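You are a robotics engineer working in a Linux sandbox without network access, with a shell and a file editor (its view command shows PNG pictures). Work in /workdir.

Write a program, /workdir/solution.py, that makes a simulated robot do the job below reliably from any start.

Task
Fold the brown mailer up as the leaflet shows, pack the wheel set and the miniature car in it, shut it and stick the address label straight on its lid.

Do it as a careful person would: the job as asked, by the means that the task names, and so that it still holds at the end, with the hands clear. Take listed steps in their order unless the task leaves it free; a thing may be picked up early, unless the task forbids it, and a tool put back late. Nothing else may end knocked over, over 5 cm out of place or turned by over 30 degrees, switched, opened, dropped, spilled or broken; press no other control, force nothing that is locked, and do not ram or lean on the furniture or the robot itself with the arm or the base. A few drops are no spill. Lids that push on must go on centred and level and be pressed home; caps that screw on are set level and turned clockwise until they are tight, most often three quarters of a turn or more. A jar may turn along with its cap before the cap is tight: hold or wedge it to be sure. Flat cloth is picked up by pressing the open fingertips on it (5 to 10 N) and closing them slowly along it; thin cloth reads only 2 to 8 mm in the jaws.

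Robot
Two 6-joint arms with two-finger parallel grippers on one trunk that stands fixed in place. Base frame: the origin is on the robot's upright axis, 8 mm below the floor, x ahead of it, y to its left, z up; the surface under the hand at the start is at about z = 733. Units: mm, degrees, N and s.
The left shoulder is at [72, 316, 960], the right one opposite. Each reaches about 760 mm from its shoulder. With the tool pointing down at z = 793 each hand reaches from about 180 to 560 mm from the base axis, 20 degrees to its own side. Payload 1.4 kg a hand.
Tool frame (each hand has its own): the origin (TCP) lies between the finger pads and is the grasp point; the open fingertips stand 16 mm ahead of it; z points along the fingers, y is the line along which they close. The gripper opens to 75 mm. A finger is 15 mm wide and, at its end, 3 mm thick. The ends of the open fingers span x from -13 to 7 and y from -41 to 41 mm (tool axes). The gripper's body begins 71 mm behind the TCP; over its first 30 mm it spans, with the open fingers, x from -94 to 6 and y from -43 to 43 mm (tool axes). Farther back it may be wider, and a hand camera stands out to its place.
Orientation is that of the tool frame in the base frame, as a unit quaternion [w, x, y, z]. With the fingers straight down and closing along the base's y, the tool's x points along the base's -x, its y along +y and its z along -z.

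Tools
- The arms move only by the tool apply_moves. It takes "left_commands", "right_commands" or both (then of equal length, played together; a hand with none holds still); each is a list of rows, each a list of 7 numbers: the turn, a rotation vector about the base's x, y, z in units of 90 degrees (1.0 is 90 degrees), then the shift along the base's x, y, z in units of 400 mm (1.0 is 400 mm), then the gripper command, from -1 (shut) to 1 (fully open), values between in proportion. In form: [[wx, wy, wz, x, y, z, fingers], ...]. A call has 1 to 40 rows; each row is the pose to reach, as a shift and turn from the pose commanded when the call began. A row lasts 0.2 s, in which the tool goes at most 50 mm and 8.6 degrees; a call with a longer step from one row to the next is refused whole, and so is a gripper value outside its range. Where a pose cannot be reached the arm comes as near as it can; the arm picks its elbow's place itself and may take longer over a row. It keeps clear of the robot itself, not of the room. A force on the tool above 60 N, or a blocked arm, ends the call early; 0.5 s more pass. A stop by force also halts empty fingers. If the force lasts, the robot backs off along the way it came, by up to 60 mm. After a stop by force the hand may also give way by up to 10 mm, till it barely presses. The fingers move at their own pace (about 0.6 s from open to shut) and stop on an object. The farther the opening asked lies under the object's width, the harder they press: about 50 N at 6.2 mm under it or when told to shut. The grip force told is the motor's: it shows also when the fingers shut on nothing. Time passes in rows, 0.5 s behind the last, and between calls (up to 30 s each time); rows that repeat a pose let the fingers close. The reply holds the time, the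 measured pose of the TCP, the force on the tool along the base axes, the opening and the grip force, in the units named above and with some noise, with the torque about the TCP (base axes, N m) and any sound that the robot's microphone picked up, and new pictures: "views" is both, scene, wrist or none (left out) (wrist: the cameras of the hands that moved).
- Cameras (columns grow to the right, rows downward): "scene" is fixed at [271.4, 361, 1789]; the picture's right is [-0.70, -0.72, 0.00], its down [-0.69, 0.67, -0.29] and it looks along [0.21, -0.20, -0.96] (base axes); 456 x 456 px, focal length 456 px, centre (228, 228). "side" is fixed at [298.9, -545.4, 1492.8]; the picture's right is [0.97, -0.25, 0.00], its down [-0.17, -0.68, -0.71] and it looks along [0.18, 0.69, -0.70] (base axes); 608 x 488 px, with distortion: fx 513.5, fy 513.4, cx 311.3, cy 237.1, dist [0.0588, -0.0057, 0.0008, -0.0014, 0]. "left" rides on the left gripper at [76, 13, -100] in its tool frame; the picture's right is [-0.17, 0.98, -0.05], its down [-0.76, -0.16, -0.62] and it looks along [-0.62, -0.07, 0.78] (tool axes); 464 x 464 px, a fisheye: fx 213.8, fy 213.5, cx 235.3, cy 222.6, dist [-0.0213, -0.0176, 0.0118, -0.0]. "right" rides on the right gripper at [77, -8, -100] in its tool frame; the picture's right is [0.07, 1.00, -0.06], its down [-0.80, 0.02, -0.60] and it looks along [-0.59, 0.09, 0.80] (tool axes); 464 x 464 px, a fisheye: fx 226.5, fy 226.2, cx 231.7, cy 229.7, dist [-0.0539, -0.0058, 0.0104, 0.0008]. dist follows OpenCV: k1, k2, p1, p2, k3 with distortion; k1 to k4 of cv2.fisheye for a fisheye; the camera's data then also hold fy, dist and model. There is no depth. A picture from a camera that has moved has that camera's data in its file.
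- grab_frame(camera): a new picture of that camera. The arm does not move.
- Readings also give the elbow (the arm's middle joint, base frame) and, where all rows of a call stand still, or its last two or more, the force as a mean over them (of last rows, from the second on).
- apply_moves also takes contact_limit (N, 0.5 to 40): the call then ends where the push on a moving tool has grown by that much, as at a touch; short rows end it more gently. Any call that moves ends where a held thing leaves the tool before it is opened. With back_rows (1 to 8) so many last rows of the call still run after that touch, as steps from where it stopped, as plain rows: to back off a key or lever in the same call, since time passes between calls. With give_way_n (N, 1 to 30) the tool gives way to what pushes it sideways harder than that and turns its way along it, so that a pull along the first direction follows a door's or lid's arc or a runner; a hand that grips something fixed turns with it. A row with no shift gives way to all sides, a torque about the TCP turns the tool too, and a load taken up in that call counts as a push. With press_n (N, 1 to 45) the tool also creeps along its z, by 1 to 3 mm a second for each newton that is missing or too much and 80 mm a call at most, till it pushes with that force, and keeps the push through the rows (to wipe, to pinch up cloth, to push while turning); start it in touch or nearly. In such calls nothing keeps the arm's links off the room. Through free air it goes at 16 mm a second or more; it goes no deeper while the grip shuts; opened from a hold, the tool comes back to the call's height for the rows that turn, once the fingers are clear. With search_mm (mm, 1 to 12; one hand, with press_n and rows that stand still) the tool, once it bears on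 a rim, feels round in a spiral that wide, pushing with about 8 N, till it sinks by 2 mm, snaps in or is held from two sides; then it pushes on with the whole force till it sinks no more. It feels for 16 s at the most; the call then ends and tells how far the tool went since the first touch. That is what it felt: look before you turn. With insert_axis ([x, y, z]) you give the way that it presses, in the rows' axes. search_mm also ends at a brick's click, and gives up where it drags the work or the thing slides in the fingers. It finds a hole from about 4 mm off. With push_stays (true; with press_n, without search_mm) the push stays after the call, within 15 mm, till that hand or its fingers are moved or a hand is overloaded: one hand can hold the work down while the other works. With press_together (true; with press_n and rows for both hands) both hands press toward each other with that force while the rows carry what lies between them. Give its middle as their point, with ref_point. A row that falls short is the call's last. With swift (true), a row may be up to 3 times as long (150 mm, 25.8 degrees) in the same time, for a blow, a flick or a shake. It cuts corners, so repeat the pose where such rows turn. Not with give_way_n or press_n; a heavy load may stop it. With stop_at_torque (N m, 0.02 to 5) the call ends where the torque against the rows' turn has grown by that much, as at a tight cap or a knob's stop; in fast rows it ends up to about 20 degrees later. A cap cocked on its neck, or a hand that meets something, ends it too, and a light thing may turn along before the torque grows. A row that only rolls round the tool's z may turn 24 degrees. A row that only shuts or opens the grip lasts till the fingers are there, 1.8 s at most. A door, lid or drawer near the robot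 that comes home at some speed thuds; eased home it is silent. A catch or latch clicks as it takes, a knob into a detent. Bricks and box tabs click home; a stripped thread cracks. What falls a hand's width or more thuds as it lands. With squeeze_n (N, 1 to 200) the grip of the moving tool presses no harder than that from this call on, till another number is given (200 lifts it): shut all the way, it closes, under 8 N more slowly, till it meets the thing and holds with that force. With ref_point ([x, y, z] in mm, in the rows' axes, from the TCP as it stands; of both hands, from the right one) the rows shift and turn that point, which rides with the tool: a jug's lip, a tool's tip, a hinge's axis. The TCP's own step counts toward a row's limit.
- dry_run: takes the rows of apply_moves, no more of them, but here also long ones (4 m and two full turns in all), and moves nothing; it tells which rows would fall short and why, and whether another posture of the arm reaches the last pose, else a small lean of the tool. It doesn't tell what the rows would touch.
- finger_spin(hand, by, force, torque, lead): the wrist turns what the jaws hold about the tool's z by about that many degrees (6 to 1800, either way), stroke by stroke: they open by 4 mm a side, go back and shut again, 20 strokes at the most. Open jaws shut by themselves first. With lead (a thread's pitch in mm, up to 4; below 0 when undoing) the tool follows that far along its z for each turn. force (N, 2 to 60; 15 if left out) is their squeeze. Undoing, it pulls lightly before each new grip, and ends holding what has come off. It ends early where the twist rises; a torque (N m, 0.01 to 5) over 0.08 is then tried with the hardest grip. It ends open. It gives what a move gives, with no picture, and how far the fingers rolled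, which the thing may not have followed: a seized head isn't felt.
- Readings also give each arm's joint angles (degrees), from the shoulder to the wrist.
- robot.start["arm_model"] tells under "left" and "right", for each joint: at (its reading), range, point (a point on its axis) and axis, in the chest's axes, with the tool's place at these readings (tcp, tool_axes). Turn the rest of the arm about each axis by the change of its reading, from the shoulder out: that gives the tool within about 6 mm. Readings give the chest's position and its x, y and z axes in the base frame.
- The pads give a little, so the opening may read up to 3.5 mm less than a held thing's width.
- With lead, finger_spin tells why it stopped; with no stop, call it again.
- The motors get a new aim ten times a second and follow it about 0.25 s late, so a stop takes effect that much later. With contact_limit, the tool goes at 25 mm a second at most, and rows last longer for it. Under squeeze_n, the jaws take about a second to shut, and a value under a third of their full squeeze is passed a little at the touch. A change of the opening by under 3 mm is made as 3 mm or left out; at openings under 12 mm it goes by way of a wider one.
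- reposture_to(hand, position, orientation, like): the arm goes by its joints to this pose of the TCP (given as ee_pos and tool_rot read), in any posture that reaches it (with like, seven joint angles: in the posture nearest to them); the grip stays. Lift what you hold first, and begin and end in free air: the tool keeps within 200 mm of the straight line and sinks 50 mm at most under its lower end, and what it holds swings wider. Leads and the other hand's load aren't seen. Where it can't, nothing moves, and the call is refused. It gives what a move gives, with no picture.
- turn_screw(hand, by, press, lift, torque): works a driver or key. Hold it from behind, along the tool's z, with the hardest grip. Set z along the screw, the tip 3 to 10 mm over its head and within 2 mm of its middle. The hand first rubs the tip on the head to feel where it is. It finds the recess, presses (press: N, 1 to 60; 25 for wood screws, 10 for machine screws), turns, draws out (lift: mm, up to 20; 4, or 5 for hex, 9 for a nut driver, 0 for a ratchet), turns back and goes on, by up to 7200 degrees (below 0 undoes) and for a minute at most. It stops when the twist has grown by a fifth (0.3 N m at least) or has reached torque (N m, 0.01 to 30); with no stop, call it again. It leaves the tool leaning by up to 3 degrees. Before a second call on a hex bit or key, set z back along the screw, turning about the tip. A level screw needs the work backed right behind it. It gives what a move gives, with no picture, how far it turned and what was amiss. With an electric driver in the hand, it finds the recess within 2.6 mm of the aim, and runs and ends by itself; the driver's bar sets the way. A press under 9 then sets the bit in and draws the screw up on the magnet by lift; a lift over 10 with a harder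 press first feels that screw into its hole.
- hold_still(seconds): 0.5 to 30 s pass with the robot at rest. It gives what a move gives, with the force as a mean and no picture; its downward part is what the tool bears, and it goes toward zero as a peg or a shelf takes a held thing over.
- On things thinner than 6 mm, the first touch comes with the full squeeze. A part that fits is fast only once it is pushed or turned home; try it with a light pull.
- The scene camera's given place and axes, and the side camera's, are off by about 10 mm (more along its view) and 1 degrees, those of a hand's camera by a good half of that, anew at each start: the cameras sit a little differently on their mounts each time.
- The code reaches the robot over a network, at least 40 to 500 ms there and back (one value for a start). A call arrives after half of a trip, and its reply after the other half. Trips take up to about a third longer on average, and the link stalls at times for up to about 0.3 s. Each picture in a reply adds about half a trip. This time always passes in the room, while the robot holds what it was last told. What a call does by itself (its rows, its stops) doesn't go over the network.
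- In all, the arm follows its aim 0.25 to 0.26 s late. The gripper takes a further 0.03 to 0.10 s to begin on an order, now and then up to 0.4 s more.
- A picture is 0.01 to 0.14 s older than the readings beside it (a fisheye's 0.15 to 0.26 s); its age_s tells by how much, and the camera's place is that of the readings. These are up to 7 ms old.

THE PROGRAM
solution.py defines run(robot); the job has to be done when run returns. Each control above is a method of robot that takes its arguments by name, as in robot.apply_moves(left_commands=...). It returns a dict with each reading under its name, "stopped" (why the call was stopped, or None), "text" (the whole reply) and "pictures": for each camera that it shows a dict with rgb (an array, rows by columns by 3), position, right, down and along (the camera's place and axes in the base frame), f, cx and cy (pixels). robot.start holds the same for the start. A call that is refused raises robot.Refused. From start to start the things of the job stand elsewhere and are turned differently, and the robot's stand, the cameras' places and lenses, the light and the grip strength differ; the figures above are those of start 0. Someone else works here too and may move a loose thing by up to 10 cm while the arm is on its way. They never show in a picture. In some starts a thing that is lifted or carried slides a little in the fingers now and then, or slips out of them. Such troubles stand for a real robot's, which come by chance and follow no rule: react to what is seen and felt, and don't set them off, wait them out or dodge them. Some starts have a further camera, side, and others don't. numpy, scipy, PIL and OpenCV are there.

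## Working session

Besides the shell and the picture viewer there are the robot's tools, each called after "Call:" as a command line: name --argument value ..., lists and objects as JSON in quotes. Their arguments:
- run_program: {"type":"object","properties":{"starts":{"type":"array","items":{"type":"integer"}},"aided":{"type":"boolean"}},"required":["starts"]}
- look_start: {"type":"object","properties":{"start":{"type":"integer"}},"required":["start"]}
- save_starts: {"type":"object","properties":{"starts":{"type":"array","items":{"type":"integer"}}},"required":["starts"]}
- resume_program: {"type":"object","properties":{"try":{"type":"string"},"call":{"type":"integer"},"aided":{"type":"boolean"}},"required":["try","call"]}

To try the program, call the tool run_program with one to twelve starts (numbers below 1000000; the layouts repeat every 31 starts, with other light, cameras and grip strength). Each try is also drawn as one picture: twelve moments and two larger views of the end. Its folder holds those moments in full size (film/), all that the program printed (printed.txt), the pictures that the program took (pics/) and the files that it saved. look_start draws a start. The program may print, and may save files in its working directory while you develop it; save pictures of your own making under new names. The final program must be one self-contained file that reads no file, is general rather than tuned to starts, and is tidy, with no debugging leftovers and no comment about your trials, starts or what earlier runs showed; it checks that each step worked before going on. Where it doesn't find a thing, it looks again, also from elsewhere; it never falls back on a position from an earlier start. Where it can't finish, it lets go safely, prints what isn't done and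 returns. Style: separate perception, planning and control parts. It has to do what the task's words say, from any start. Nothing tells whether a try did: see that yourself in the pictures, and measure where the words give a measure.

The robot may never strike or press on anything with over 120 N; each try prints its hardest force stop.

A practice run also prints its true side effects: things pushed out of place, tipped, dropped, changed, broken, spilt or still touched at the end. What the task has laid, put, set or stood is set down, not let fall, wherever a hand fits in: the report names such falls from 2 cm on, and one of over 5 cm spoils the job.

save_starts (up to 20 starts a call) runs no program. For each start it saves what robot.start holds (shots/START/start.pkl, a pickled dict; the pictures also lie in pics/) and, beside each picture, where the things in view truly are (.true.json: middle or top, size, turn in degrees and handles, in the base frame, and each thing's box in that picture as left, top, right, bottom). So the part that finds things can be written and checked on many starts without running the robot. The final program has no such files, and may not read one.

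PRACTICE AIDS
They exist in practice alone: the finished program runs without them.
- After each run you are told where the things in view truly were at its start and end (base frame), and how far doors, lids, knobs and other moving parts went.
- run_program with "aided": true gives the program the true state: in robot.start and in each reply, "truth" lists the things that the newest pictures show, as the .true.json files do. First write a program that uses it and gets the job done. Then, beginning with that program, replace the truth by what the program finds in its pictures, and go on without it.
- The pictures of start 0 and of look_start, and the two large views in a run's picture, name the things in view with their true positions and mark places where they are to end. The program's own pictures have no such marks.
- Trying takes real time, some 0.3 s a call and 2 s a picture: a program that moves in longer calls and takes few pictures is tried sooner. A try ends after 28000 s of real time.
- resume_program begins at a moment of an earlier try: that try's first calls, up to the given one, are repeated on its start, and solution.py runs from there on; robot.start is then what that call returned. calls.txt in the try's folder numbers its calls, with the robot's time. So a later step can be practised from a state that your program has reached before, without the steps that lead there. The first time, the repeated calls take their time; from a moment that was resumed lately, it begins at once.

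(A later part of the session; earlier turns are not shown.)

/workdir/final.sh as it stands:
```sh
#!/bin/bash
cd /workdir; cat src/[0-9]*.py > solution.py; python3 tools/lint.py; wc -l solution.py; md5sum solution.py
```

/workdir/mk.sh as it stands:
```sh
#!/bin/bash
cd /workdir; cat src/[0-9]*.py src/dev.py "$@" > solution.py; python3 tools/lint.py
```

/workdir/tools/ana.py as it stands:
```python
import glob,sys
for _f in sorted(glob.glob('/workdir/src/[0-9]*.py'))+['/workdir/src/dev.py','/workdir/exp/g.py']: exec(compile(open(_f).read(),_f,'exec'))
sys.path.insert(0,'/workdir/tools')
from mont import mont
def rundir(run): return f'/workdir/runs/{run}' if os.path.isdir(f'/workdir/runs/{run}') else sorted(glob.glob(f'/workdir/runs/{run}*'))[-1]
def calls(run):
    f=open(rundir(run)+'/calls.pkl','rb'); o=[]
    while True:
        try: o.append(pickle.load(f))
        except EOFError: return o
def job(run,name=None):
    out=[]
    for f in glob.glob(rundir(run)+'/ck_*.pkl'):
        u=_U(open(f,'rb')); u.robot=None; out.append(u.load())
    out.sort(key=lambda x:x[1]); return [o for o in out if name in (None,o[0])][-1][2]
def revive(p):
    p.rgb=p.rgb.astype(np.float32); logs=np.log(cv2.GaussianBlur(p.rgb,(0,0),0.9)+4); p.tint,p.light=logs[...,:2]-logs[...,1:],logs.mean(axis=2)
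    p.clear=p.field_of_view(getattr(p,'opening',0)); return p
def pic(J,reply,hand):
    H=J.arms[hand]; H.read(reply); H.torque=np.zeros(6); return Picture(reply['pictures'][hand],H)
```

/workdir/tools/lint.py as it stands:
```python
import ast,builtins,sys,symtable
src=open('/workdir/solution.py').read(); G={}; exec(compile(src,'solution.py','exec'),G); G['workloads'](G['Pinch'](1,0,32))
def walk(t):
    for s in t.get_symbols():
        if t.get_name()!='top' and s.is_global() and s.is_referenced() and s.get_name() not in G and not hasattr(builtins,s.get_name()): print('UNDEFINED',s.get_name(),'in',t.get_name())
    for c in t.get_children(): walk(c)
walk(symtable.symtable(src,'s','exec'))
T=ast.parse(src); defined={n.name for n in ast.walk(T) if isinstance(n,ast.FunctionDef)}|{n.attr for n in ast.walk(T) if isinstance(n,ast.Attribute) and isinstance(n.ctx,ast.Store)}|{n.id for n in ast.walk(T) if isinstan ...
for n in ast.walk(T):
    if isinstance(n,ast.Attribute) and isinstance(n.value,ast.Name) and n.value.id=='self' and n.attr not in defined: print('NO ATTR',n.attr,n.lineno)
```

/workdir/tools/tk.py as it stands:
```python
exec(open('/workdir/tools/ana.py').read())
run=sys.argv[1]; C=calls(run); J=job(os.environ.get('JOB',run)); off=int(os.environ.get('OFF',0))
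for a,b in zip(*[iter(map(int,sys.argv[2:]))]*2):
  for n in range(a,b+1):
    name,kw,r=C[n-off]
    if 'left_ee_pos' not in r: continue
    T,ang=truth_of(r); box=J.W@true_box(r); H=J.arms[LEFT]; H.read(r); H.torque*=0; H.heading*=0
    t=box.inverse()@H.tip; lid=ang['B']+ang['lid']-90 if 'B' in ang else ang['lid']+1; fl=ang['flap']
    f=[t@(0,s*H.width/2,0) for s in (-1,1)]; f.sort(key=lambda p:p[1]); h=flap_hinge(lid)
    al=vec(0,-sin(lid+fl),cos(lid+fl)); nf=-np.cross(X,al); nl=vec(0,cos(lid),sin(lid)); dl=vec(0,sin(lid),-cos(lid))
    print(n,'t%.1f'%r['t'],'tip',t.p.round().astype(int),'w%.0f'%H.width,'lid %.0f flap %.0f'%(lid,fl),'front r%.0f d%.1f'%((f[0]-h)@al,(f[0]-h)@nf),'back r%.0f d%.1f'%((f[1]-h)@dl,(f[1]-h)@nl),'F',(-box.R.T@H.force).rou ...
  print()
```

Call:
resume_program --try "128_start304" --call 426 --aided true

```text
start 304: the program ran to its end; ended at 1226 s after 32 calls; force stops 0; side effects: none; picture: runs/130_start304/film.png
truly, at the start (base frame, mm): brown mailer middle [425.0, -39.0, 719.0], turned -116.0 degrees; wheel set middle [595.0, 215.0, 727.0], turned -139.0 degrees; brown mailer inside top [428.0, -41.0, 721.0], turned -116.0 degrees; miniature car middle [470.0, 261.0, 728.0], turned -164.0 degrees; address label middle [330.0, -469.0, 793.0], turned -96.0 degrees; brown mailer left front ear middle [397.0, 95.0, 719.0], turned to -0.0 degrees (shut 90.0, open 0.0); brown mailer front wall middle [349.0, -2.0, 719.0], turned to 0.0 degrees (shut 90.0, open 0.0); brown mailer right front ear middle [302.0, -100.0, 719.0], turned to -0.0 degrees (shut 90.0, open 0.0); brown mailer right wall top middle [356.0, -178.0, 719.0], turned to 0.0 degrees (shut 90.0, open 0.0); brown mailer right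 outer wall middle [372.0, -147.0, 719.0], turned to -0.0 degrees (shut 90.0, open 0.0); brown mailer right inner wall middle [341.0, -209.0, 719.0], turned to 0.0 degrees (shut 90.0, open 0.0); brown mailer left outer wall middle [477.0, 68.0, 719.0], turned to -0.0 degrees (shut 90.0, open 0.0); brown mailer left wall top middle [493.0, 99.0, 719.0], turned to 0.0 degrees (shut 90.0, open 0.0); brown mailer left inner wall middle [508.0, 130.0, 719.0], turned to 0.0 degrees (shut 90.0, open 0.0); brown mailer right back ear middle [452.0, -174.0, 719.0], turned to 0.0 degrees (shut 90.0, open 0.0); brown mailer left back ear middle [547.0, 21.0, 719.0], turned to 0.0 degrees (shut 90.0, open 0.0)
truly, at the end (base frame, mm): brown mailer middle [405.0, 89.0, 719.0], turned -92.0 degrees; wheel set middle [403.0, 68.0, 730.0], turned 178.0 degrees; brown mailer inside top [409.0, 89.0, 721.0], turned -92.0 degrees; miniature car middle [398.0, 125.0, 731.0], turned 178.0 degrees; address label middle [330.0, -469.0, 793.0], turned -96.0 degrees; brown mailer left wall top middle [407.0, 174.0, 782.0], turned to 90.2 degrees (shut 90.0, open 0.0); brown mailer right wall top middle [402.0, 4.0, 782.0], turned to 89.9 degrees (shut 90.0, open 0.0); brown mailer left outer wall middle [407.0, 177.0, 751.0], turned to 89.6 degrees (shut 90.0, open 0.0); brown mailer right outer wall middle [402.0, 0.0, 751.0], turned to 89.6 degrees (shut 90.0, open 0.0); brown mailer left lid wing middle [408.0, 165.0, 757.0], turned to 93.2 degrees (shut 90.0, open 0.0); brown mailer right lid wing middle [404.0, 14.0, 757.0], turned to 94.6 degrees (shut 90.0, open 0.0); brown mailer left inner wall middle [407.0, 170.0, 751.0], turned to 89.1 degrees (shut 90.0, open 0.0); brown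 mailer right inner wall middle [402.0, 8.0, 751.0], turned to 89.5 degrees (shut 90.0, open 0.0); brown mailer lid middle [405.0, 89.0, 780.0], turned to 91.5 degrees (shut 90.0, open 0.0); brown mailer back wall middle [457.0, 87.0, 751.0], turned to 91.1 degrees (shut 90.0, open 0.0); brown mailer tuck flap middle [354.0, 90.0, 750.0], turned to 88.1 degrees (shut 90.0, open 0.0)
truly, parts that move: brown mailer left front ear turns from 90 (shut) to 0 (open) degrees: -0 at the start, -0 to -0 on the way, -0 at the end; brown mailer front wall turns from 90 (shut) to 0 (open) degrees: 0 at the start, 0 to 91.2 on the way, 89.3 at the end; brown mailer right front ear turns from 90 (shut) to 0 (open) degrees: -0 at the start, -0 to -0 on the way, -0 at the end; brown mailer right wall top turns from 90 (shut) to 0 (open) degrees: 0 at the start, 0 to 91 on the way, 89.9 at the end; brown mailer right outer wall turns from 90 (shut) to 0 (open) degrees: -0 at the start, -0 to 90.4 on the way, 89.6 at the end; brown mailer right inner wall turns from 90 (shut) to 0 (open) degrees: 0 at the start, 0 to 89.5 on the way, 89.5 at the end; brown mailer left outer wall turns from 90 (shut) to 0 (open) degrees: -0 at the start, -0 to 89.6 on the way, 89.6 at the end; brown mailer left wall top turns from 90 (shut) to 0 (open) degrees: 0 at the start, 0 to 90.3 on the way, 90.2 at the end
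```

```bash
cd /workdir && cat $(ls -d runs/* | tail -1)/out.txt | sed 's/  */ /g' | cut -c1-260; JOB=128_start304 OFF=426 python3 tools/tk.py 130_start304 443 450; sed -i 's/^WEAKEN=.*/WEAKEN=True/' exp/g.py; ./mk.sh exp/g.py
```

```text
resumed crease_lid 128_start304 0.30
 #435 l[ -90 -100 102] e[ 2 0 -1] F[-1 1 2] w40 moved[-90 -27 0] t0
 #443 l[-15 26 150] e[-1 -2 -4] F[-1 -2 -2] w55 lid=8 flap=104
 #448 tuck l14 f106 e1,1 p-0.3| l25 f117 e1,1 p-0.8| l34 f120 e1,1 p-0.5| l43 f120 e1,2 p-0.2| l72 f103 e-3,-3 p0.6|
 #448 l[-15 -28 79] e[-2 -3 -3] F[ 1 4 -3] w42 lid=72
 #449 l[-15 -44 73] e[-2 0 -7] F[-1 -3 -3] w75 lid=88 flap=92
 #450 l[-15 -44 60] e[-2 3 -2] F[ 0 0 -9] w75 lid=92 flap=88
== checkpoint shut call 458 t=1226
443 t1192.0 tip [-15  23 146] w55 lid 8 flap 104 front r46 d1.1 back r29 d6.5 F [-0.7 -1.9 -2.1] sq1 W 93.2 94.6
444 t1193.6 tip [-15   9 137] w51 lid 15 flap 106 front r48 d2.3 back r34 d-0.8 F [ 0.2 -1.7 -4.2] sq0 W 93.2 94.6
445 t1194.7 tip [-15   2 127] w41 lid 26 flap 117 front r41 d2.4 back r33 d-0.5 F [ 0.4 -3.2 -5.7] sq2 W 93.2 94.6
446 t1195.9 tip [-15  -6 119] w38 lid 35 flap 120 front r39 d2.9 back r34 d-0.9 F [ 0.4  0.  -6.5] sq4 W 93.2 94.6
447 t1197.0 tip [-15 -14 109] w38 lid 44 flap 120 front r38 d3.2 back r33 d-0.9 F [ 0.6  0.4 -6.5] sq4 W 93.2 94.6
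448 t1198.5 tip [-17 -32  75] w42 lid 74 flap 103 front r28 d3.0 back r34 d0.3 F [ 0.6  3.8 -3. ] sq0 W 93.2 94.6
449 t1201.1 tip [-17 -45  64] w75 lid 89 flap 92 front r4 d32.7 back r42 d0.1 F [-0.6 -3.3 -2.9] sq1 W 93.2 94.6
450 t1203.4 tip [-17 -44  56] w75 lid 92 flap 88 front r11 d30.6 back r43 d0.3 F [ 0.1 -0.1 -9.1] sq1 W 93.2 94.6
```

Call:
resume_program --try "128_start304" --call 426 --aided true

```text
start 304: the program ran to its end; ended at 1338 s after 79 calls; force stops 0; side effects: none; picture: runs/131_start304/film.png
truly, at the start (base frame, mm): brown mailer middle [425.0, -39.0, 719.0], turned -116.0 degrees; wheel set middle [595.0, 215.0, 727.0], turned -139.0 degrees; brown mailer inside top [428.0, -41.0, 721.0], turned -116.0 degrees; miniature car middle [470.0, 261.0, 728.0], turned -164.0 degrees; address label middle [330.0, -469.0, 793.0], turned -96.0 degrees; brown mailer left front ear middle [397.0, 95.0, 719.0], turned to -0.0 degrees (shut 90.0, open 0.0); brown mailer front wall middle [349.0, -2.0, 719.0], turned to 0.0 degrees (shut 90.0, open 0.0); brown mailer right front ear middle [302.0, -100.0, 719.0], turned to -0.0 degrees (shut 90.0, open 0.0); brown mailer right wall top middle [356.0, -178.0, 719.0], turned to 0.0 degrees (shut 90.0, open 0.0); brown mailer right outer wall middle [372.0, -147.0, 719.0], turned to -0.0 degrees (shut 90.0, open 0.0); brown mailer right inner wall middle [341.0, -209.0, 719.0], turned to 0.0 degrees (shut 90.0, open 0.0); brown mailer left outer wall middle [477.0, 68.0, 719.0], turned to -0.0 degrees (shut 90.0, open 0.0); brown mailer left wall top middle [493.0, 99.0, 719.0], turned to 0.0 degrees (shut 90.0, open 0.0); brown mailer left inner wall middle [508.0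, 130.0, 719.0], turned to 0.0 degrees (shut 90.0, open 0.0); brown mailer right back ear middle [452.0, -174.0, 719.0], turned to 0.0 degrees (shut 90.0, open 0.0); brown mailer left back ear middle [547.0, 21.0, 719.0], turned to 0.0 degrees (shut 90.0, open 0.0)
truly, at the end (base frame, mm): brown mailer middle [410.0, 87.0, 719.0], turned -92.0 degrees; wheel set middle [408.0, 66.0, 730.0], turned 177.0 degrees; brown mailer inside top [414.0, 87.0, 721.0], turned -92.0 degrees; miniature car middle [404.0, 123.0, 731.0], turned 177.0 degrees; address label middle [330.0, -469.0, 793.0], turned -96.0 degrees; brown mailer left wall top middle [413.0, 172.0, 782.0], turned to 90.2 degrees (shut 90.0, open 0.0); brown mailer right wall top middle [407.0, 2.0, 782.0], turned to 89.9 degrees (shut 90.0, open 0.0); brown mailer left outer wall middle [413.0, 175.0, 751.0], turned to 89.6 degrees (shut 90.0, open 0.0); brown mailer right outer wall middle [407.0, -2.0, 751.0], turned to 89.6 degrees (shut 90.0, open 0.0); brown mailer left lid wing middle [414.0, 162.0, 757.0], turned to 93.2 degrees (shut 90.0, open 0.0); brown mailer right lid wing middle [409.0, 12.0, 757.0], turned to 94.6 degrees (shut 90.0, open 0.0); brown mailer left inner wall middle [413.0, 168.0, 751.0], turned to 89.1 degrees (shut 90.0, open 0.0); brown mailer right inner wall middle [407.0, 5.0, 751.0], turned to 89.4 degrees (shut 90.0, open 0.0); brown mailer lid middle [411.0, 87.0, 780.0], turned to 91.5 degrees (shut 90.0, open 0.0); brown mailer back wall middle [463.0, 85.0, 751.0], turned to 91.1 degrees (shut 90.0, open 0.0); brown mailer tuck flap middle [359.0, 88.0, 750.0], turned to 88.1 degrees (shut 90.0, open 0.0)
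truly, parts that move: brown mailer left front ear turns from 90 (shut) to 0 (open) degrees: -0 at the start, -0 to -0 on the way, -0 at the end; brown mailer front wall turns from 90 (shut) to 0 (open) degrees: 0 at the start, 0 to 91.2 on the way, 89.3 at the end; brown mailer right front ear turns from 90 (shut) to 0 (open) degrees: -0 at the start, -0 to -0 on the way, -0 at the end; brown mailer right wall top turns from 90 (shut) to 0 (open) degrees: 0 at the start, 0 to 91.1 on the way, 89.9 at the end; brown mailer right outer wall turns from 90 (shut) to 0 (open) degrees: -0 at the start, -0 to 90.4 on the way, 89.6 at the end; brown mailer right inner wall turns from 90 (shut) to 0 (open) degrees: 0 at the start, 0 to 89.5 on the way, 89.4 at the end; brown mailer left outer wall turns from 90 (shut) to 0 (open) degrees: -0 at the start, -0 to 89.6 on the way, 89.6 at the end; brown mailer left wall top turns from 90 (shut) to 0 (open) degrees: 0 at the start, 0 to 90.3 on the way, 90.2 at the end
```

```bash
cd /workdir && ./final.sh >/dev/null; cat $(ls -d runs/* | tail -1)/out.txt | sed 's/  */ /g' | cut -c1-260
```

```text
resumed crease_lid 128_start304 0.30
 #435 l[ -90 -100 102] e[ 1 0 -2] F[-2 -2 1] w40 moved[-90 -27 0] t0
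 #443 l[-15 26 150] e[ 0 -1 -3] F[-1 -2 -2] w55 lid=8 flap=103
#450 stopped in row 5 (left hand): the held thing left the tool
 #451 tuck l14 f106 e1,0 p-0.3| l18 f104 e10,-0 p-0.8| l31 f97 e4,3 p-1.3| l51 f83 e-5,-6 p-1.2| l51 f83 e-5,-6 p-0.8| l51 f83 e-6,-6 p-0.4| l70 f93 e-6,1 p1.0|
 #451 l[-15 -28 79] e[-1 -6 1] F[ 3 5 -7] w42 lid=70 flap=93
 #452 l[-15 -44 73] e[-2 -7 -3] F[ 0 0 -6] w75 lid=85 flap=59
 #453 l[-15 -44 60] e[-1 -6 4] F[ 2 3 -14] w74 flap=47
 #454 l[-15 -44 60] e[-3 -8 0] F[ 2 4 -24] w75 flap=35
 #455 r[118 -25 100] e[ 3 1 -9] F[ 0 -2 2] w0 flap=33
 #459 l[-15 -43 70] e[ 0 -4 -2] F[1 1 0] w75 lid=83 flap=51
 #460 l[-15 -43 150] e[ 0 1 -2] F[0 1 1] w75 lid=54 flap=55
weakened
 #473 l[-15 87 182] e[ 0 -3 2] F[0 2 0] w0 lid=-30
 #474 l[-15 -30 223] e[ 0 -1 0] F[1 1 1] w0 lid=-5 flap=61
 #486 l[-15 26 150] e[-1 -4 -4] F[ 0 -1 -2] w55 lid=12 flap=99
 #495 tuck l23 f100 e-4,-3 p-0.3| l23 f100 e-4,-3 p0.0| l23 f100 e-4,-3 p0.4| l33 f113 e-4,-3 p0.3| l34 f113 e-4,-4 p0.7| l34 f113 e-5,-4 p1.0| l38 f117 e-1,-0 p1.8| l48 f117 e-0,-1 p2.3| l65 f114 e5,4 p3.1|
 #495 l[-15 -28 79] e[-1 5 4] F[ 2 4 -2] w42 lid=65 flap=114
 #496 l[-15 -44 73] e[-1 0 -5] F[-2 -2 -3] w75 lid=87 flap=93
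 #497 l[-15 -44 60] e[-2 2 -2] F[ 0 -1 -6] w75 lid=92 flap=88
== checkpoint shut call 505 t=1337
```

```bash
cd /workdir && sed -i "s/^WEAKEN=.*/WEAKEN=False/; s/^LAST=.*/LAST=None/; s/^VERBOSE=.*/VERBOSE=''.split()/" exp/g.py; ./mk.sh exp/g.py; cp -r src src_131
```

```text
(no output)
```

Call:
run_program --starts '[301,305,221,222,223,224,225,226,227,228,229,230]' --aided true

```text
start 301: the program ran to its end; ended at 463 s after 152 calls; force stops 0; side effects: none; picture: runs/132_start301/film.png
truly, at the start (base frame, mm): brown mailer middle [398.0, 82.0, 733.0], turned -118.0 degrees; wheel set middle [363.0, 303.0, 741.0], turned 92.0 degrees; brown mailer inside top [402.0, 80.0, 735.0], turned -118.0 degrees; miniature car middle [436.0, 453.0, 742.0], turned 50.0 degrees; address label middle [415.0, -287.0, 807.0], turned -106.0 degrees; brown mailer right front ear middle [273.0, 26.0, 733.0], turned to -0.0 degrees (shut 90.0, open 0.0); brown mailer right wall top middle [325.0, -54.0, 733.0], turned to 0.0 degrees (shut 90.0, open 0.0); brown mailer right outer wall middle [342.0, -24.0, 733.0], turned to -0.0 degrees (shut 90.0, open 0.0); brown mailer right inner wall middle [309.0, -85.0, 733.0], turned to 0.0 degrees (shut 90.0, open 0.0); brown mailer right back ear middle [421.0, -53.0, 733.0], turned to 0.0 degrees (shut 90.0, open 0.0); brown mailer front wall middle [324.0, 122.0, 733.0], turned to 0.0 degrees (shut 90.0, open 0.0); brown mailer left front ear middle [376.0, 217.0, 733.0], turned to -0.0 degrees (shut 90.0, open 0.0); brown mailer back wall middle [473.0, 42.0, 733.0], turned to -0.0 degrees (shut 90.0, open 0.0); brown mailer left outer wall middle [455.0, 188.0, 733.0], turned to -0.0 degrees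 (shut 90.0, open 0.0); brown mailer left wall top middle [472.0, 218.0, 733.0], turned to 0.0 degrees (shut 90.0, open 0.0); brown mailer right lid wing middle [499.0, -86.0, 733.0], turned to 0.0 degrees (shut 90.0, open 0.0)
truly, at the end (base frame, mm): brown mailer middle [406.0, 65.0, 734.0], turned -78.0 degrees; wheel set middle [320.0, 499.0, 741.0], turned -142.0 degrees; brown mailer inside top [410.0, 66.0, 735.0], turned -78.0 degrees; miniature car middle [468.0, 515.0, 742.0], turned 28.0 degrees; address label middle [415.0, -287.0, 807.0], turned -106.0 degrees; brown mailer right outer wall middle [431.0, -53.0, 734.0], turned to -0.0 degrees (shut 90.0, open 0.0); brown mailer left outer wall middle [381.0, 182.0, 734.0], turned to 0.0 degrees (shut 90.0, open 0.0); brown mailer right front ear middle [346.0, -59.0, 734.0], turned to 0.0 degrees (shut 90.0, open 0.0); brown mailer left wall top middle [374.0, 216.0, 734.0], turned to 0.0 degrees (shut 90.0, open 0.0); brown mailer right wall top middle [438.0, -87.0, 733.0], turned to 0.0 degrees (shut 90.0, open 0.0); brown mailer left back ear middle [465.0, 188.0, 734.0], turned to 0.0 degrees (shut 90.0, open 0.0); brown mailer left inner wall middle [367.0, 250.0, 734.0], turned to 0.0 degrees (shut 90.0, open 0.0); brown mailer right inner wall middle [445.0, -120.0, 734.0], turned to 0.0 degrees (shut 90.0, open 0.0); brown mailer left front ear middle [302.0, 154.0, 734.0], turned to -0.0 degrees (shut 90.0, open 0.0); brown mailer right back ear middle [510.0, -24.0, 734.0], turned to 0.0 degrees (shut 90.0, open 0.0); brown mailer front wall middle [323.0, 47.0, 734.0], turned to 0.0 degrees (shut 90.0, open 0.0)
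truly, parts that move: brown mailer right front ear turns from 90 (shut) to 0 (open) degrees: -0 at the start, -0 to -0 on the way, 0 at the end; brown mailer right wall top turns from 90 (shut) to 0 (open) degrees: 0 at the start, 0 to 0 on the way, 0 at the end; brown mailer right outer wall turns from 90 (shut) to 0 (open) degrees: -0 at the start, -0 to -0 on the way, -0 at the end; brown mailer right inner wall turns from 90 (shut) to 0 (open) degrees: 0 at the start, 0 to 0 on the way, 0 at the end; brown mailer right back ear turns from 90 (shut) to 0 (open) degrees: 0 at the start, 0 to 0 on the way, 0 at the end; brown mailer front wall turns from 90 (shut) to 0 (open) degrees: 0 at the start, 0 to 0 on the way, 0 at the end; brown mailer left front ear turns from 90 (shut) to 0 (open) degrees: -0 at the start, -0 to -0 on the way, -0 at the end; brown mailer back wall turns from 90 (shut) to 0 (open) degrees: -0 at the start, -0 to -0 on the way, -0 at the end

start 305: the program ran to its end; ended at 1403 s after 538 calls; force stops 0; side effects: none; picture: runs/132_start305/film.png
truly, at the start (base frame, mm): brown mailer middle [497.0, 304.0, 719.0], turned 127.0 degrees; wheel set middle [420.0, 551.0, 726.0], turned 60.0 degrees; brown mailer inside top [493.0, 301.0, 720.0], turned 127.0 degrees; miniature car middle [322.0, 513.0, 727.0], turned -117.0 degrees; address label middle [648.0, -175.0, 793.0], turned -115.0 degrees; brown mailer right inner wall middle [383.0, 455.0, 719.0], turned to 0.0 degrees (shut 90.0, open 0.0); brown mailer right wall top middle [403.0, 427.0, 719.0], turned to 0.0 degrees (shut 90.0, open 0.0); brown mailer right outer wall middle [424.0, 400.0, 719.0], turned to -0.0 degrees (shut 90.0,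 open 0.0); brown mailer right back ear middle [365.0, 340.0, 719.0], turned to 0.0 degrees (shut 90.0, open 0.0); brown mailer tuck flap middle [298.0, 155.0, 719.0], turned to -0.0 degrees (shut 90.0, open 0.0); brown mailer left lid wing middle [422.0, 122.0, 719.0], turned to 0.0 degrees (shut 90.0, open 0.0); brown mailer right lid wing middle [302.0, 282.0, 719.0], turned to 0.0 degrees (shut 90.0, open 0.0); brown mailer right front ear middle [498.0, 441.0, 719.0], turned to -0.0 degrees (shut 90.0, open 0.0); brown mailer lid middle [362.0, 202.0, 719.0], turned to -0.0 degrees (shut 90.0, open 0.0); brown mailer back wall middle [428.0, 252.0, 719.0], turned to -0.0 degrees (shut 90.0, open 0.0); brown mailer left back ear middle [495.0, 167.0, 719.0], turned to 0.0 degrees (shut 90.0, open 0.0)
truly, at the end (base frame, mm): brown mailer middle [434.0, 90.0, 719.0], turned -89.0 degrees; wheel set middle [431.0, 67.0, 729.0], turned 1.0 degrees; brown mailer inside top [438.0, 90.0, 720.0], turned -89.0 degrees; miniature car middle [429.0, 125.0, 730.0], turned 180.0 degrees; address label middle [434.0, 89.0, 782.0], turned -89.0 degrees; lemon jelly jar middle [591.0, -501.0, 749.0], turned -46.0 degrees; brown mailer left wall top middle [433.0, 175.0, 782.0], turned to 88.7 degrees (shut 90.0, open 0.0); brown mailer left front ear middle [403.0, 175.0, 749.0], turned to 89.5 degrees (shut 90.0, open 0.0); brown mailer left outer wall middle [433.0, 179.0, 751.0], turned to 89.6 degrees (shut 90.0, open 0.0); cherry jelly jar middle [610.0, -584.0, 749.0], turned -80.0 degrees; brown mailer left inner wall middle [433.0, 172.0, 751.0], turned to 90.6 degrees (shut 90.0, open 0.0); brown mailer left lid wing middle [434.0, 166.0, 757.0], turned to 91.7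 degrees (shut 90.0, open 0.0)
truly, parts that move: brown mailer right inner wall turns from 90 (shut) to 0 (open) degrees: 0 at the start, 0 to 108.2 on the way, 88.2 at the end; brown mailer right wall top turns from 90 (shut) to 0 (open) degrees: 0 at the start, 0 to 98.1 on the way, 91.1 at the end; brown mailer right outer wall turns from 90 (shut) to 0 (open) degrees: -0 at the start, -0.1 to 90.7 on the way, 89.6 at the end; brown mailer right back ear turns from 90 (shut) to 0 (open) degrees: 0 at the start, -46.9 to 171.1 on the way, 90 at the end; brown mailer tuck flap turns from 90 (shut) to 0 (open) degrees: -0 at the start, -55.9 to 124 on the way, 89.3 at the end; brown mailer left lid wing turns from 90 (shut) to 0 (open) degrees: 0 at the start, -6.3 to 158.3 on the way, 91.7 at the end; brown mailer right lid wing turns from 90 (shut) to 0 (open) degrees: 0 at the start, 0 to 155 on the way, 90.3 at the end; brown mailer right front ear turns from 90 (shut) to 0 (open) degrees: -0 at the start, -75.7 to 172 on the way, 90 at the end

start 221: the program ran to its end; ended at 1289 s after 542 calls; force stops 0; side effects: none; picture: runs/132_start221/film.png
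truly, at the start (base frame, mm): brown mailer middle [443.0, -83.0, 720.0], turned 84.0 degrees; wheel set middle [380.0, 141.0, 727.0], turned -25.0 degrees; brown mailer inside top [439.0, -83.0, 722.0], turned 84.0 degrees; miniature car middle [541.0, 326.0, 728.0], turned 157.0 degrees; address label middle [382.0, -356.0, 794.0], turned -125.0 degrees; brown mailer right lid wing middle [286.0, 35.0, 720.0], turned to 0.0 degrees (shut 90.0, open 0.0); brown mailer right back ear middle [372.0, 34.0, 720.0], turned to 0.0 degrees (shut 90.0, open 0.0); brown mailer left back ear middle [348.0, -182.0, 720.0], turned to 0.0 degrees (shut 90.0, open 0.0); brown mailer left lid wing middle [264.0, -165.0, 720.0], turned to 0.0 degrees (shut 90.0, open 0.0); brown mailer right wall top middle [460.0, 70.0, 720.0], turned to 0.0 degrees (shut 90.0, open 0.0); brown mailer right inner wall middle [464.0, 104.0, 720.0], turned to 0.0 degrees (shut 90.0, open 0.0); brown mailer left wall top middle [426.0, -237.0, 720.0], turned to 0.0 degrees (shut 90.0, open 0.0); brown mailer left outer wall middle [430.0, -203.0, 720.0], turned to -0.0 degrees (shut 90.0, open 0.0); brown mailer right outer wall middle [456.0, 36.0, 720.0], turned to -0.0 degrees (shut 90.0, open 0.0); brown mailer left inner wall middle [422.0, -271.0, 720.0], turned to 0.0 degrees (shut 90.0, open 0.0); brown mailer lid middle [275.0, -65.0, 720.0], turned to -0.0 degrees (shut 90.0, open 0.0)
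truly, at the end (base frame, mm): brown mailer middle [417.0, 96.0, 720.0], turned -90.0 degrees; wheel set middle [412.0, 75.0, 730.0], turned -1.0 degrees; brown mailer inside top [421.0, 96.0, 722.0], turned -90.0 degrees; miniature car middle [411.0, 132.0, 731.0], turned 179.0 degrees; address label middle [417.0, 97.0, 783.0], turned -90.0 degrees; label feeder middle [417.0, -381.0, 756.0], turned -125.0 degrees; lemon jelly jar middle [280.0, -738.0, 751.0], turned -107.0 degrees; grape jelly jar middle [421.0, -659.0, 751.0], turned -60.0 degrees; cherry jelly jar middle [336.0, -785.0, 751.0], turned -94.0 degrees; peach jelly jar middle [557.0, -603.0, 751.0], turned -62.0 degrees; crate cover middle [60.0, 833.0, 797.0], its own corners [[-199.0, 532.0, 799.0], [300.0, 532.0, 798.0], [319.0, 1132.0, 798.0], [-181.0, 1132.0, 798.0]], 100% lying open; mint jelly jar middle [426.0, -787.0, 751.0], turned -43.0 degrees; brown mailer left wall top middle [417.0, 181.0, 783.0], turned to 89.5 degrees (shut 90.0, open 0.0); brown mailer left front ear middle [386.0, 181.0, 751.0], turned to 89.5 degrees (shut 90.0, open 0.0); brown mailer left outer wall middle [417.0, 184.0, 752.0], turned to 89.6 degrees (shut 90.0, open 0.0); brown mailer left inner wall middle [417.0, 177.0, 752.0], turned to 89.8 degrees (shut 90.0, open 0.0)
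truly, parts that move: brown mailer right lid wing turns from 90 (shut) to 0 (open) degrees: 0 at the start, 0 to 160.5 on the way, 93.4 at the end; brown mailer right back ear turns from 90 (shut) to 0 (open) degrees: 0 at the start, -50.3 to 165.6 on the way, 90 at the end; brown mailer left back ear turns from 90 (shut) to 0 (open) degrees: 0 at the start, -50.3 to 165 on the way, 89.5 at the end; brown mailer left lid wing turns from 90 (shut) to 0 (open) degrees: 0 at the start, -5.6 to 161.2 on the way, 93.6 at the end; brown mailer right wall top turns from 90 (shut) to 0 (open) degrees: 0 at the start, 0 to 93.2 on the way, 92 at the end; brown mailer right inner wall turns from 90 (shut) to 0 (open) degrees: 0 at the start, -0.3 to 110.8 on the way, 87.3 at the end; brown mailer left wall top turns from 90 (shut) to 0 (open) degrees: 0 at the start, 0 to 92.1 on the way, 89.5 at the end; brown mailer left outer wall turns from 90 (shut) to 0 (open) degrees: -0 at the start, -0.1 to 90.6 on the way, 89.6 at the end

start 222: the program ran to its end; ended at 1263 s after 525 calls; force stops 0; side effects: none; picture: runs/132_start222/film.png
truly, at the start (base frame, mm): brown mailer middle [388.0, 44.0, 722.0], turned -102.0 degrees; wheel set middle [570.0, 194.0, 730.0], turned -36.0 degrees; brown mailer inside top [392.0, 44.0, 723.0], turned -102.0 degrees; miniature car middle [314.0, 295.0, 730.0], turned -91.0 degrees; address label middle [550.0, -240.0, 796.0], turned -88.0 degrees; brown mailer left front ear middle [329.0, 168.0, 722.0], turned to -0.0 degrees (shut 90.0, open 0.0); brown mailer left inner wall middle [427.0, 229.0, 722.0], turned to 0.0 degrees (shut 90.0, open 0.0); brown mailer left wall top middle [420.0,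 196.0, 722.0], turned to 0.0 degrees (shut 90.0, open 0.0); brown mailer left outer wall middle [413.0, 162.0, 722.0], turned to -0.0 degrees (shut 90.0, open 0.0); brown mailer right front ear middle [284.0, -45.0, 722.0], turned to -0.0 degrees (shut 90.0, open 0.0); brown mailer right outer wall middle [363.0, -73.0, 722.0], turned to -0.0 degrees (shut 90.0, open 0.0); brown mailer right wall top middle [356.0, -107.0, 722.0], turned to 0.0 degrees (shut 90.0, open 0.0); brown mailer front wall middle [305.0, 62.0, 722.0], turned to 0.0 degrees (shut 90.0, open 0.0); brown mailer right inner wall middle [349.0, -141.0, 722.0], turned to 0.0 degrees (shut 90.0, open 0.0); brown mailer left back ear middle [492.0, 133.0, 722.0], turned to 0.0 degrees (shut 90.0, open 0.0); brown mailer right back ear middle [447.0, -79.0, 722.0], turned to 0.0 degrees (shut 90.0, open 0.0)
truly, at the end (base frame, mm): brown mailer middle [425.0, 97.0, 722.0], turned -89.0 degrees; wheel set middle [420.0, 76.0, 733.0], turned 1.0 degrees; brown mailer inside top [429.0, 97.0, 723.0], turned -89.0 degrees; miniature car middle [420.0, 130.0, 733.0], turned 0.0 degrees; address label middle [428.0, 98.0, 784.0], turned -89.0 degrees; lemon jelly jar middle [348.0, -677.0, 752.0], turned -58.0 degrees; grape jelly jar middle [438.0, -675.0, 752.0], turned -109.0 degrees; cherry jelly jar middle [351.0, -762.0, 752.0], turned -92.0 degrees; mint jelly jar middle [440.0, -760.0, 752.0], turned -41.0 degrees; brown mailer left wall top middle [424.0, 182.0, 785.0], turned to 89.1 degrees (shut 90.0, open 0.0); brown mailer left front ear middle [394.0, 182.0, 752.0], turned to 89.5 degrees (shut 90.0, open 0.0); jelly jar lid middle [529.0, -692.0, 726.0], turned -89.0 degrees; brown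 mailer left outer wall middle [424.0, 186.0, 754.0], turned to 89.6 degrees (shut 90.0, open 0.0); brown mailer left inner wall middle [424.0, 178.0, 754.0], turned to 90.3 degrees (shut 90.0, open 0.0); brown mailer left lid wing middle [425.0, 172.0, 760.0], turned to 93.9 degrees (shut 90.0, open 0.0); brown mailer left back ear middle [453.0, 182.0, 752.0], turned to 89.5 degrees (shut 90.0, open 0.0)
truly, parts that move: brown mailer left front ear turns from 90 (shut) to 0 (open) degrees: -0 at the start, -71.6 to 172 on the way, 89.5 at the end; brown mailer left inner wall turns from 90 (shut) to 0 (open) degrees: 0 at the start, -0.5 to 126.4 on the way, 90.3 at the end; brown mailer left wall top turns from 90 (shut) to 0 (open) degrees: 0 at the start, 0 to 91.4 on the way, 89.1 at the end; brown mailer left outer wall turns from 90 (shut) to 0 (open) degrees: -0 at the start, -0.1 to 90.7 on the way, 89.6 at the end; brown mailer right front ear turns from 90 (shut) to 0 (open) degrees: -0 at the start, -71.6 to 172 on the way, 89.7 at the end; brown mailer right outer wall turns from 90 (shut) to 0 (open) degrees: -0 at the start, -0.1 to 90.4 on the way, 89.6 at the end; brown mailer right wall top turns from 90 (shut) to 0 (open) degrees: 0 at the start, 0 to 98.1 on the way, 92.2 at the end; brown mailer front wall turns from 90 (shut) to 0 (open) degrees: 0 at the start, 0 to 159.1 on the way, 89.2 at the end

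start 223: the program ran to its end; ended at 1465 s after 519 calls; force stops 0; side effects: none; picture: runs/132_start223/film.png
truly, at the start (base frame, mm): brown mailer middle [502.0, -43.0, 728.0], turned 12.0 degrees; wheel set middle [430.0, 364.0, 735.0], turned -134.0 degrees; brown mailer inside top [502.0, -39.0, 729.0], turned 12.0 degrees; miniature car middle [316.0, 298.0, 736.0], turned -117.0 degrees; address label middle [560.0, -313.0, 801.0], turned -107.0 degrees; brown mailer left lid wing middle [370.0, 102.0, 728.0], turned to 0.0 degrees (shut 90.0, open 0.0); brown mailer tuck flap middle [452.0, 200.0, 728.0], turned to -0.0 degrees (shut 90.0, open 0.0); brown mailer lid middle [468.0, 122.0, 728.0], turned to -0.0 degrees (shut 90.0, open 0.0); brown mailer left back ear middle [379.0, 17.0, 728.0], turned to 0.0 degrees (shut 90.0, open 0.0); brown mailer back wall middle [485.0, 40.0, 728.0], turned to -0.0 degrees (shut 90.0, open 0.0); brown mailer right lid wing middle [566.0, 143.0, 728.0], turned to 0.0 degrees (shut 90.0, open 0.0); brown mailer left outer wall middle [385.0, -67.0, 728.0], turned to -0.0 degrees (shut 90.0, open 0.0); brown mailer left wall top middle [351.0, -74.0, 728.0], turned to 0.0 degrees (shut 90.0, open 0.0); brown mailer left inner wall middle [317.0, -81.0, 728.0], turned to 0.0 degrees (shut 90.0, open 0.0); brown mailer right back ear middle [592.0, 61.0, 728.0], turned to 0.0 degrees (shut 90.0, open 0.0); lemon jelly jar middle [430.0, -716.0, 758.0], turned -55.0 degrees
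truly, at the end (base frame, mm): brown mailer middle [409.0, 93.0, 728.0], turned -90.0 degrees; wheel set middle [406.0, 69.0, 738.0], turned 179.0 degrees; brown mailer inside top [413.0, 93.0, 729.0], turned -90.0 degrees; miniature car middle [400.0, 130.0, 739.0], turned 179.0 degrees; address label middle [409.0, 94.0, 790.0], turned -90.0 degrees; lemon jelly jar middle [430.0, -716.0, 758.0], turned -55.0 degrees; crate cover middle [26.0, 789.0, 805.0], its own corners [[-207.0, 468.0, 807.0], [291.0, 509.0, 805.0], [259.0, 1108.0, 805.0], [-239.0, 1067.0, 805.0]], 100% lying open; brown mailer left wall top middle [409.0, 178.0, 790.0], turned to 92.5 degrees (shut 90.0, open 0.0); brown mailer left front ear middle [379.0, 178.0, 758.0], turned to 89.5 degrees (shut 90.0, open 0.0); grape jelly jar middle [520.0, -710.0, 758.0], turned -106.0 degrees; cherry jelly jar middle [436.0, -801.0, 758.0], turned -89.0 degrees; brown mailer left outer wall middle [409.0, 181.0, 759.0], turned to 89.6 degrees (shut 90.0, open 0.0); brown mailer left inner wall middle [409.0, 174.0, 759.0], turned to 86.8 degrees (shut 90.0, open 0.0); brown mailer left lid wing middle [410.0, 168.0, 765.0], turned to 94.1 degrees (shut 90.0, open 0.0)
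truly, parts that move: brown mailer left lid wing turns from 90 (shut) to 0 (open) degrees: 0 at the start, -6.5 to 161.6 on the way, 94.1 at the end; brown mailer tuck flap turns from 90 (shut) to 0 (open) degrees: -0 at the start, -55.4 to 129.9 on the way, 88.3 at the end; brown mailer lid turns from 90 (shut) to 0 (open) degrees: -0 at the start, -25.3 to 91.5 on the way, 91.3 at the end; brown mailer left back ear turns from 90 (shut) to 0 (open) degrees: 0 at the start, -56.8 to 169.4 on the way, 89.5 at the end; brown mailer back wall turns from 90 (shut) to 0 (open) degrees: -0 at the start, -0 to 154.5 on the way, 91.2 at the end; brown mailer right lid wing turns from 90 (shut) to 0 (open) degrees: 0 at the start, 0 to 161.9 on the way, 94.6 at the end; brown mailer left outer wall turns from 90 (shut) to 0 (open) degrees: -0 at the start, -0.1 to 90.7 on the way, 89.6 at the end; brown mailer left wall top turns from 90 (shut) to 0 (open) degrees: 0 at the start, 0 to 97.8 on the way, 92.5 at the end

start 224: the program ran to its end; ended at 1231 s after 492 calls; force stops 0; side effects: none; picture: runs/132_start224/film.png
truly, at the start (base frame, mm): brown mailer middle [486.0, 136.0, 719.0], turned -70.0 degrees; wheel set middle [420.0, 431.0, 726.0], turned -83.0 degrees; brown mailer inside top [489.0, 138.0, 721.0], turned -70.0 degrees; miniature car middle [621.0, 387.0, 729.0], turned -155.0 degrees; address label middle [699.0, -38.0, 793.0], turned -77.0 degrees; brown mailer left front ear middle [370.0, 210.0, 719.0], turned to -0.0 degrees (shut 90.0, open 0.0); brown mailer left inner wall middle [421.0, 314.0, 719.0], turned to 0.0 degrees (shut 90.0, open 0.0); brown mailer left wall top middle [433.0, 282.0, 719.0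], turned to 0.0 degrees (shut 90.0, open 0.0); brown mailer left outer wall middle [444.0, 249.0, 719.0], turned to -0.0 degrees (shut 90.0, open 0.0); brown mailer front wall middle [406.0, 108.0, 719.0], turned to 0.0 degrees (shut 90.0, open 0.0); brown mailer right front ear middle [444.0, 6.0, 719.0], turned to -0.0 degrees (shut 90.0, open 0.0); brown mailer left back ear middle [527.0, 267.0, 719.0], turned to 0.0 degrees (shut 90.0, open 0.0); brown mailer right outer wall middle [527.0, 24.0, 719.0], turned to -0.0 degrees (shut 90.0, open 0.0); brown mailer right wall top middle [539.0, -9.0, 719.0], turned to 0.0 degrees (shut 90.0, open 0.0); brown mailer back wall middle [566.0, 166.0, 719.0], turned to -0.0 degrees (shut 90.0, open 0.0); brown mailer right inner wall middle [550.0, -41.0, 719.0], turned to 0.0 degrees (shut 90.0, open 0.0)
truly, at the end (base frame, mm): brown mailer middle [402.0, 101.0, 719.0], turned -90.0 degrees; wheel set middle [401.0, 78.0, 729.0], turned -179.0 degrees; brown mailer inside top [406.0, 101.0, 721.0], turned -90.0 degrees; miniature car middle [394.0, 136.0, 732.0], turned 179.0 degrees; address label middle [402.0, 101.0, 782.0], turned -90.0 degrees; lemon jelly jar middle [542.0, -570.0, 750.0], turned -76.0 degrees; brown mailer left wall top middle [403.0, 186.0, 782.0], turned to 89.7 degrees (shut 90.0, open 0.0); brown mailer left front ear middle [372.0, 186.0, 750.0], turned to 89.5 degrees (shut 90.0, open 0.0); brown mailer left outer wall middle [403.0, 190.0, 751.0], turned to 89.6 degrees (shut 90.0, open 0.0); brown mailer left inner wall middle [403.0, 182.0, 751.0], turned to 89.7 degrees (shut 90.0, open 0.0); brown mailer left lid wing middle [404.0, 176.0, 757.0], turned to 93.8 degrees (shut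 90.0, open 0.0); cherry jelly jar middle [582.0, -601.0, 750.0], turned -81.0 degrees; grape jelly jar middle [600.0, -520.0, 750.0], turned -119.0 degrees; brown mailer left back ear middle [432.0, 186.0, 749.0], turned to 89.5 degrees (shut 90.0, open 0.0)
truly, parts that move: brown mailer left front ear turns from 90 (shut) to 0 (open) degrees: -0 at the start, -74.3 to 172 on the way, 89.5 at the end; brown mailer left inner wall turns from 90 (shut) to 0 (open) degrees: 0 at the start, -0.2 to 110.3 on the way, 89.7 at the end; brown mailer left wall top turns from 90 (shut) to 0 (open) degrees: 0 at the start, -0.3 to 94.7 on the way, 89.7 at the end; brown mailer left outer wall turns from 90 (shut) to 0 (open) degrees: -0 at the start, -0.1 to 90.7 on the way, 89.6 at the end; brown mailer front wall turns from 90 (shut) to 0 (open) degrees: 0 at the start, 0 to 159.9 on the way, 89.2 at the end; brown mailer right front ear turns from 90 (shut) to 0 (open) degrees: -0 at the start, -73.8 to 172 on the way, 89.9 at the end; brown mailer left back ear turns from 90 (shut) to 0 (open) degrees: 0 at the start, -60 to 168.2 on the way, 89.5 at the end; brown mailer right outer wall turns from 90 (shut) to 0 (open) degrees: -0 at the start, -0.2 to 90.6 on the way, 89.6 at the end

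start 225: the program ran to its end; ended at 1336 s after 528 calls; force stops 0; side effects: none; picture: runs/132_start225/film.png
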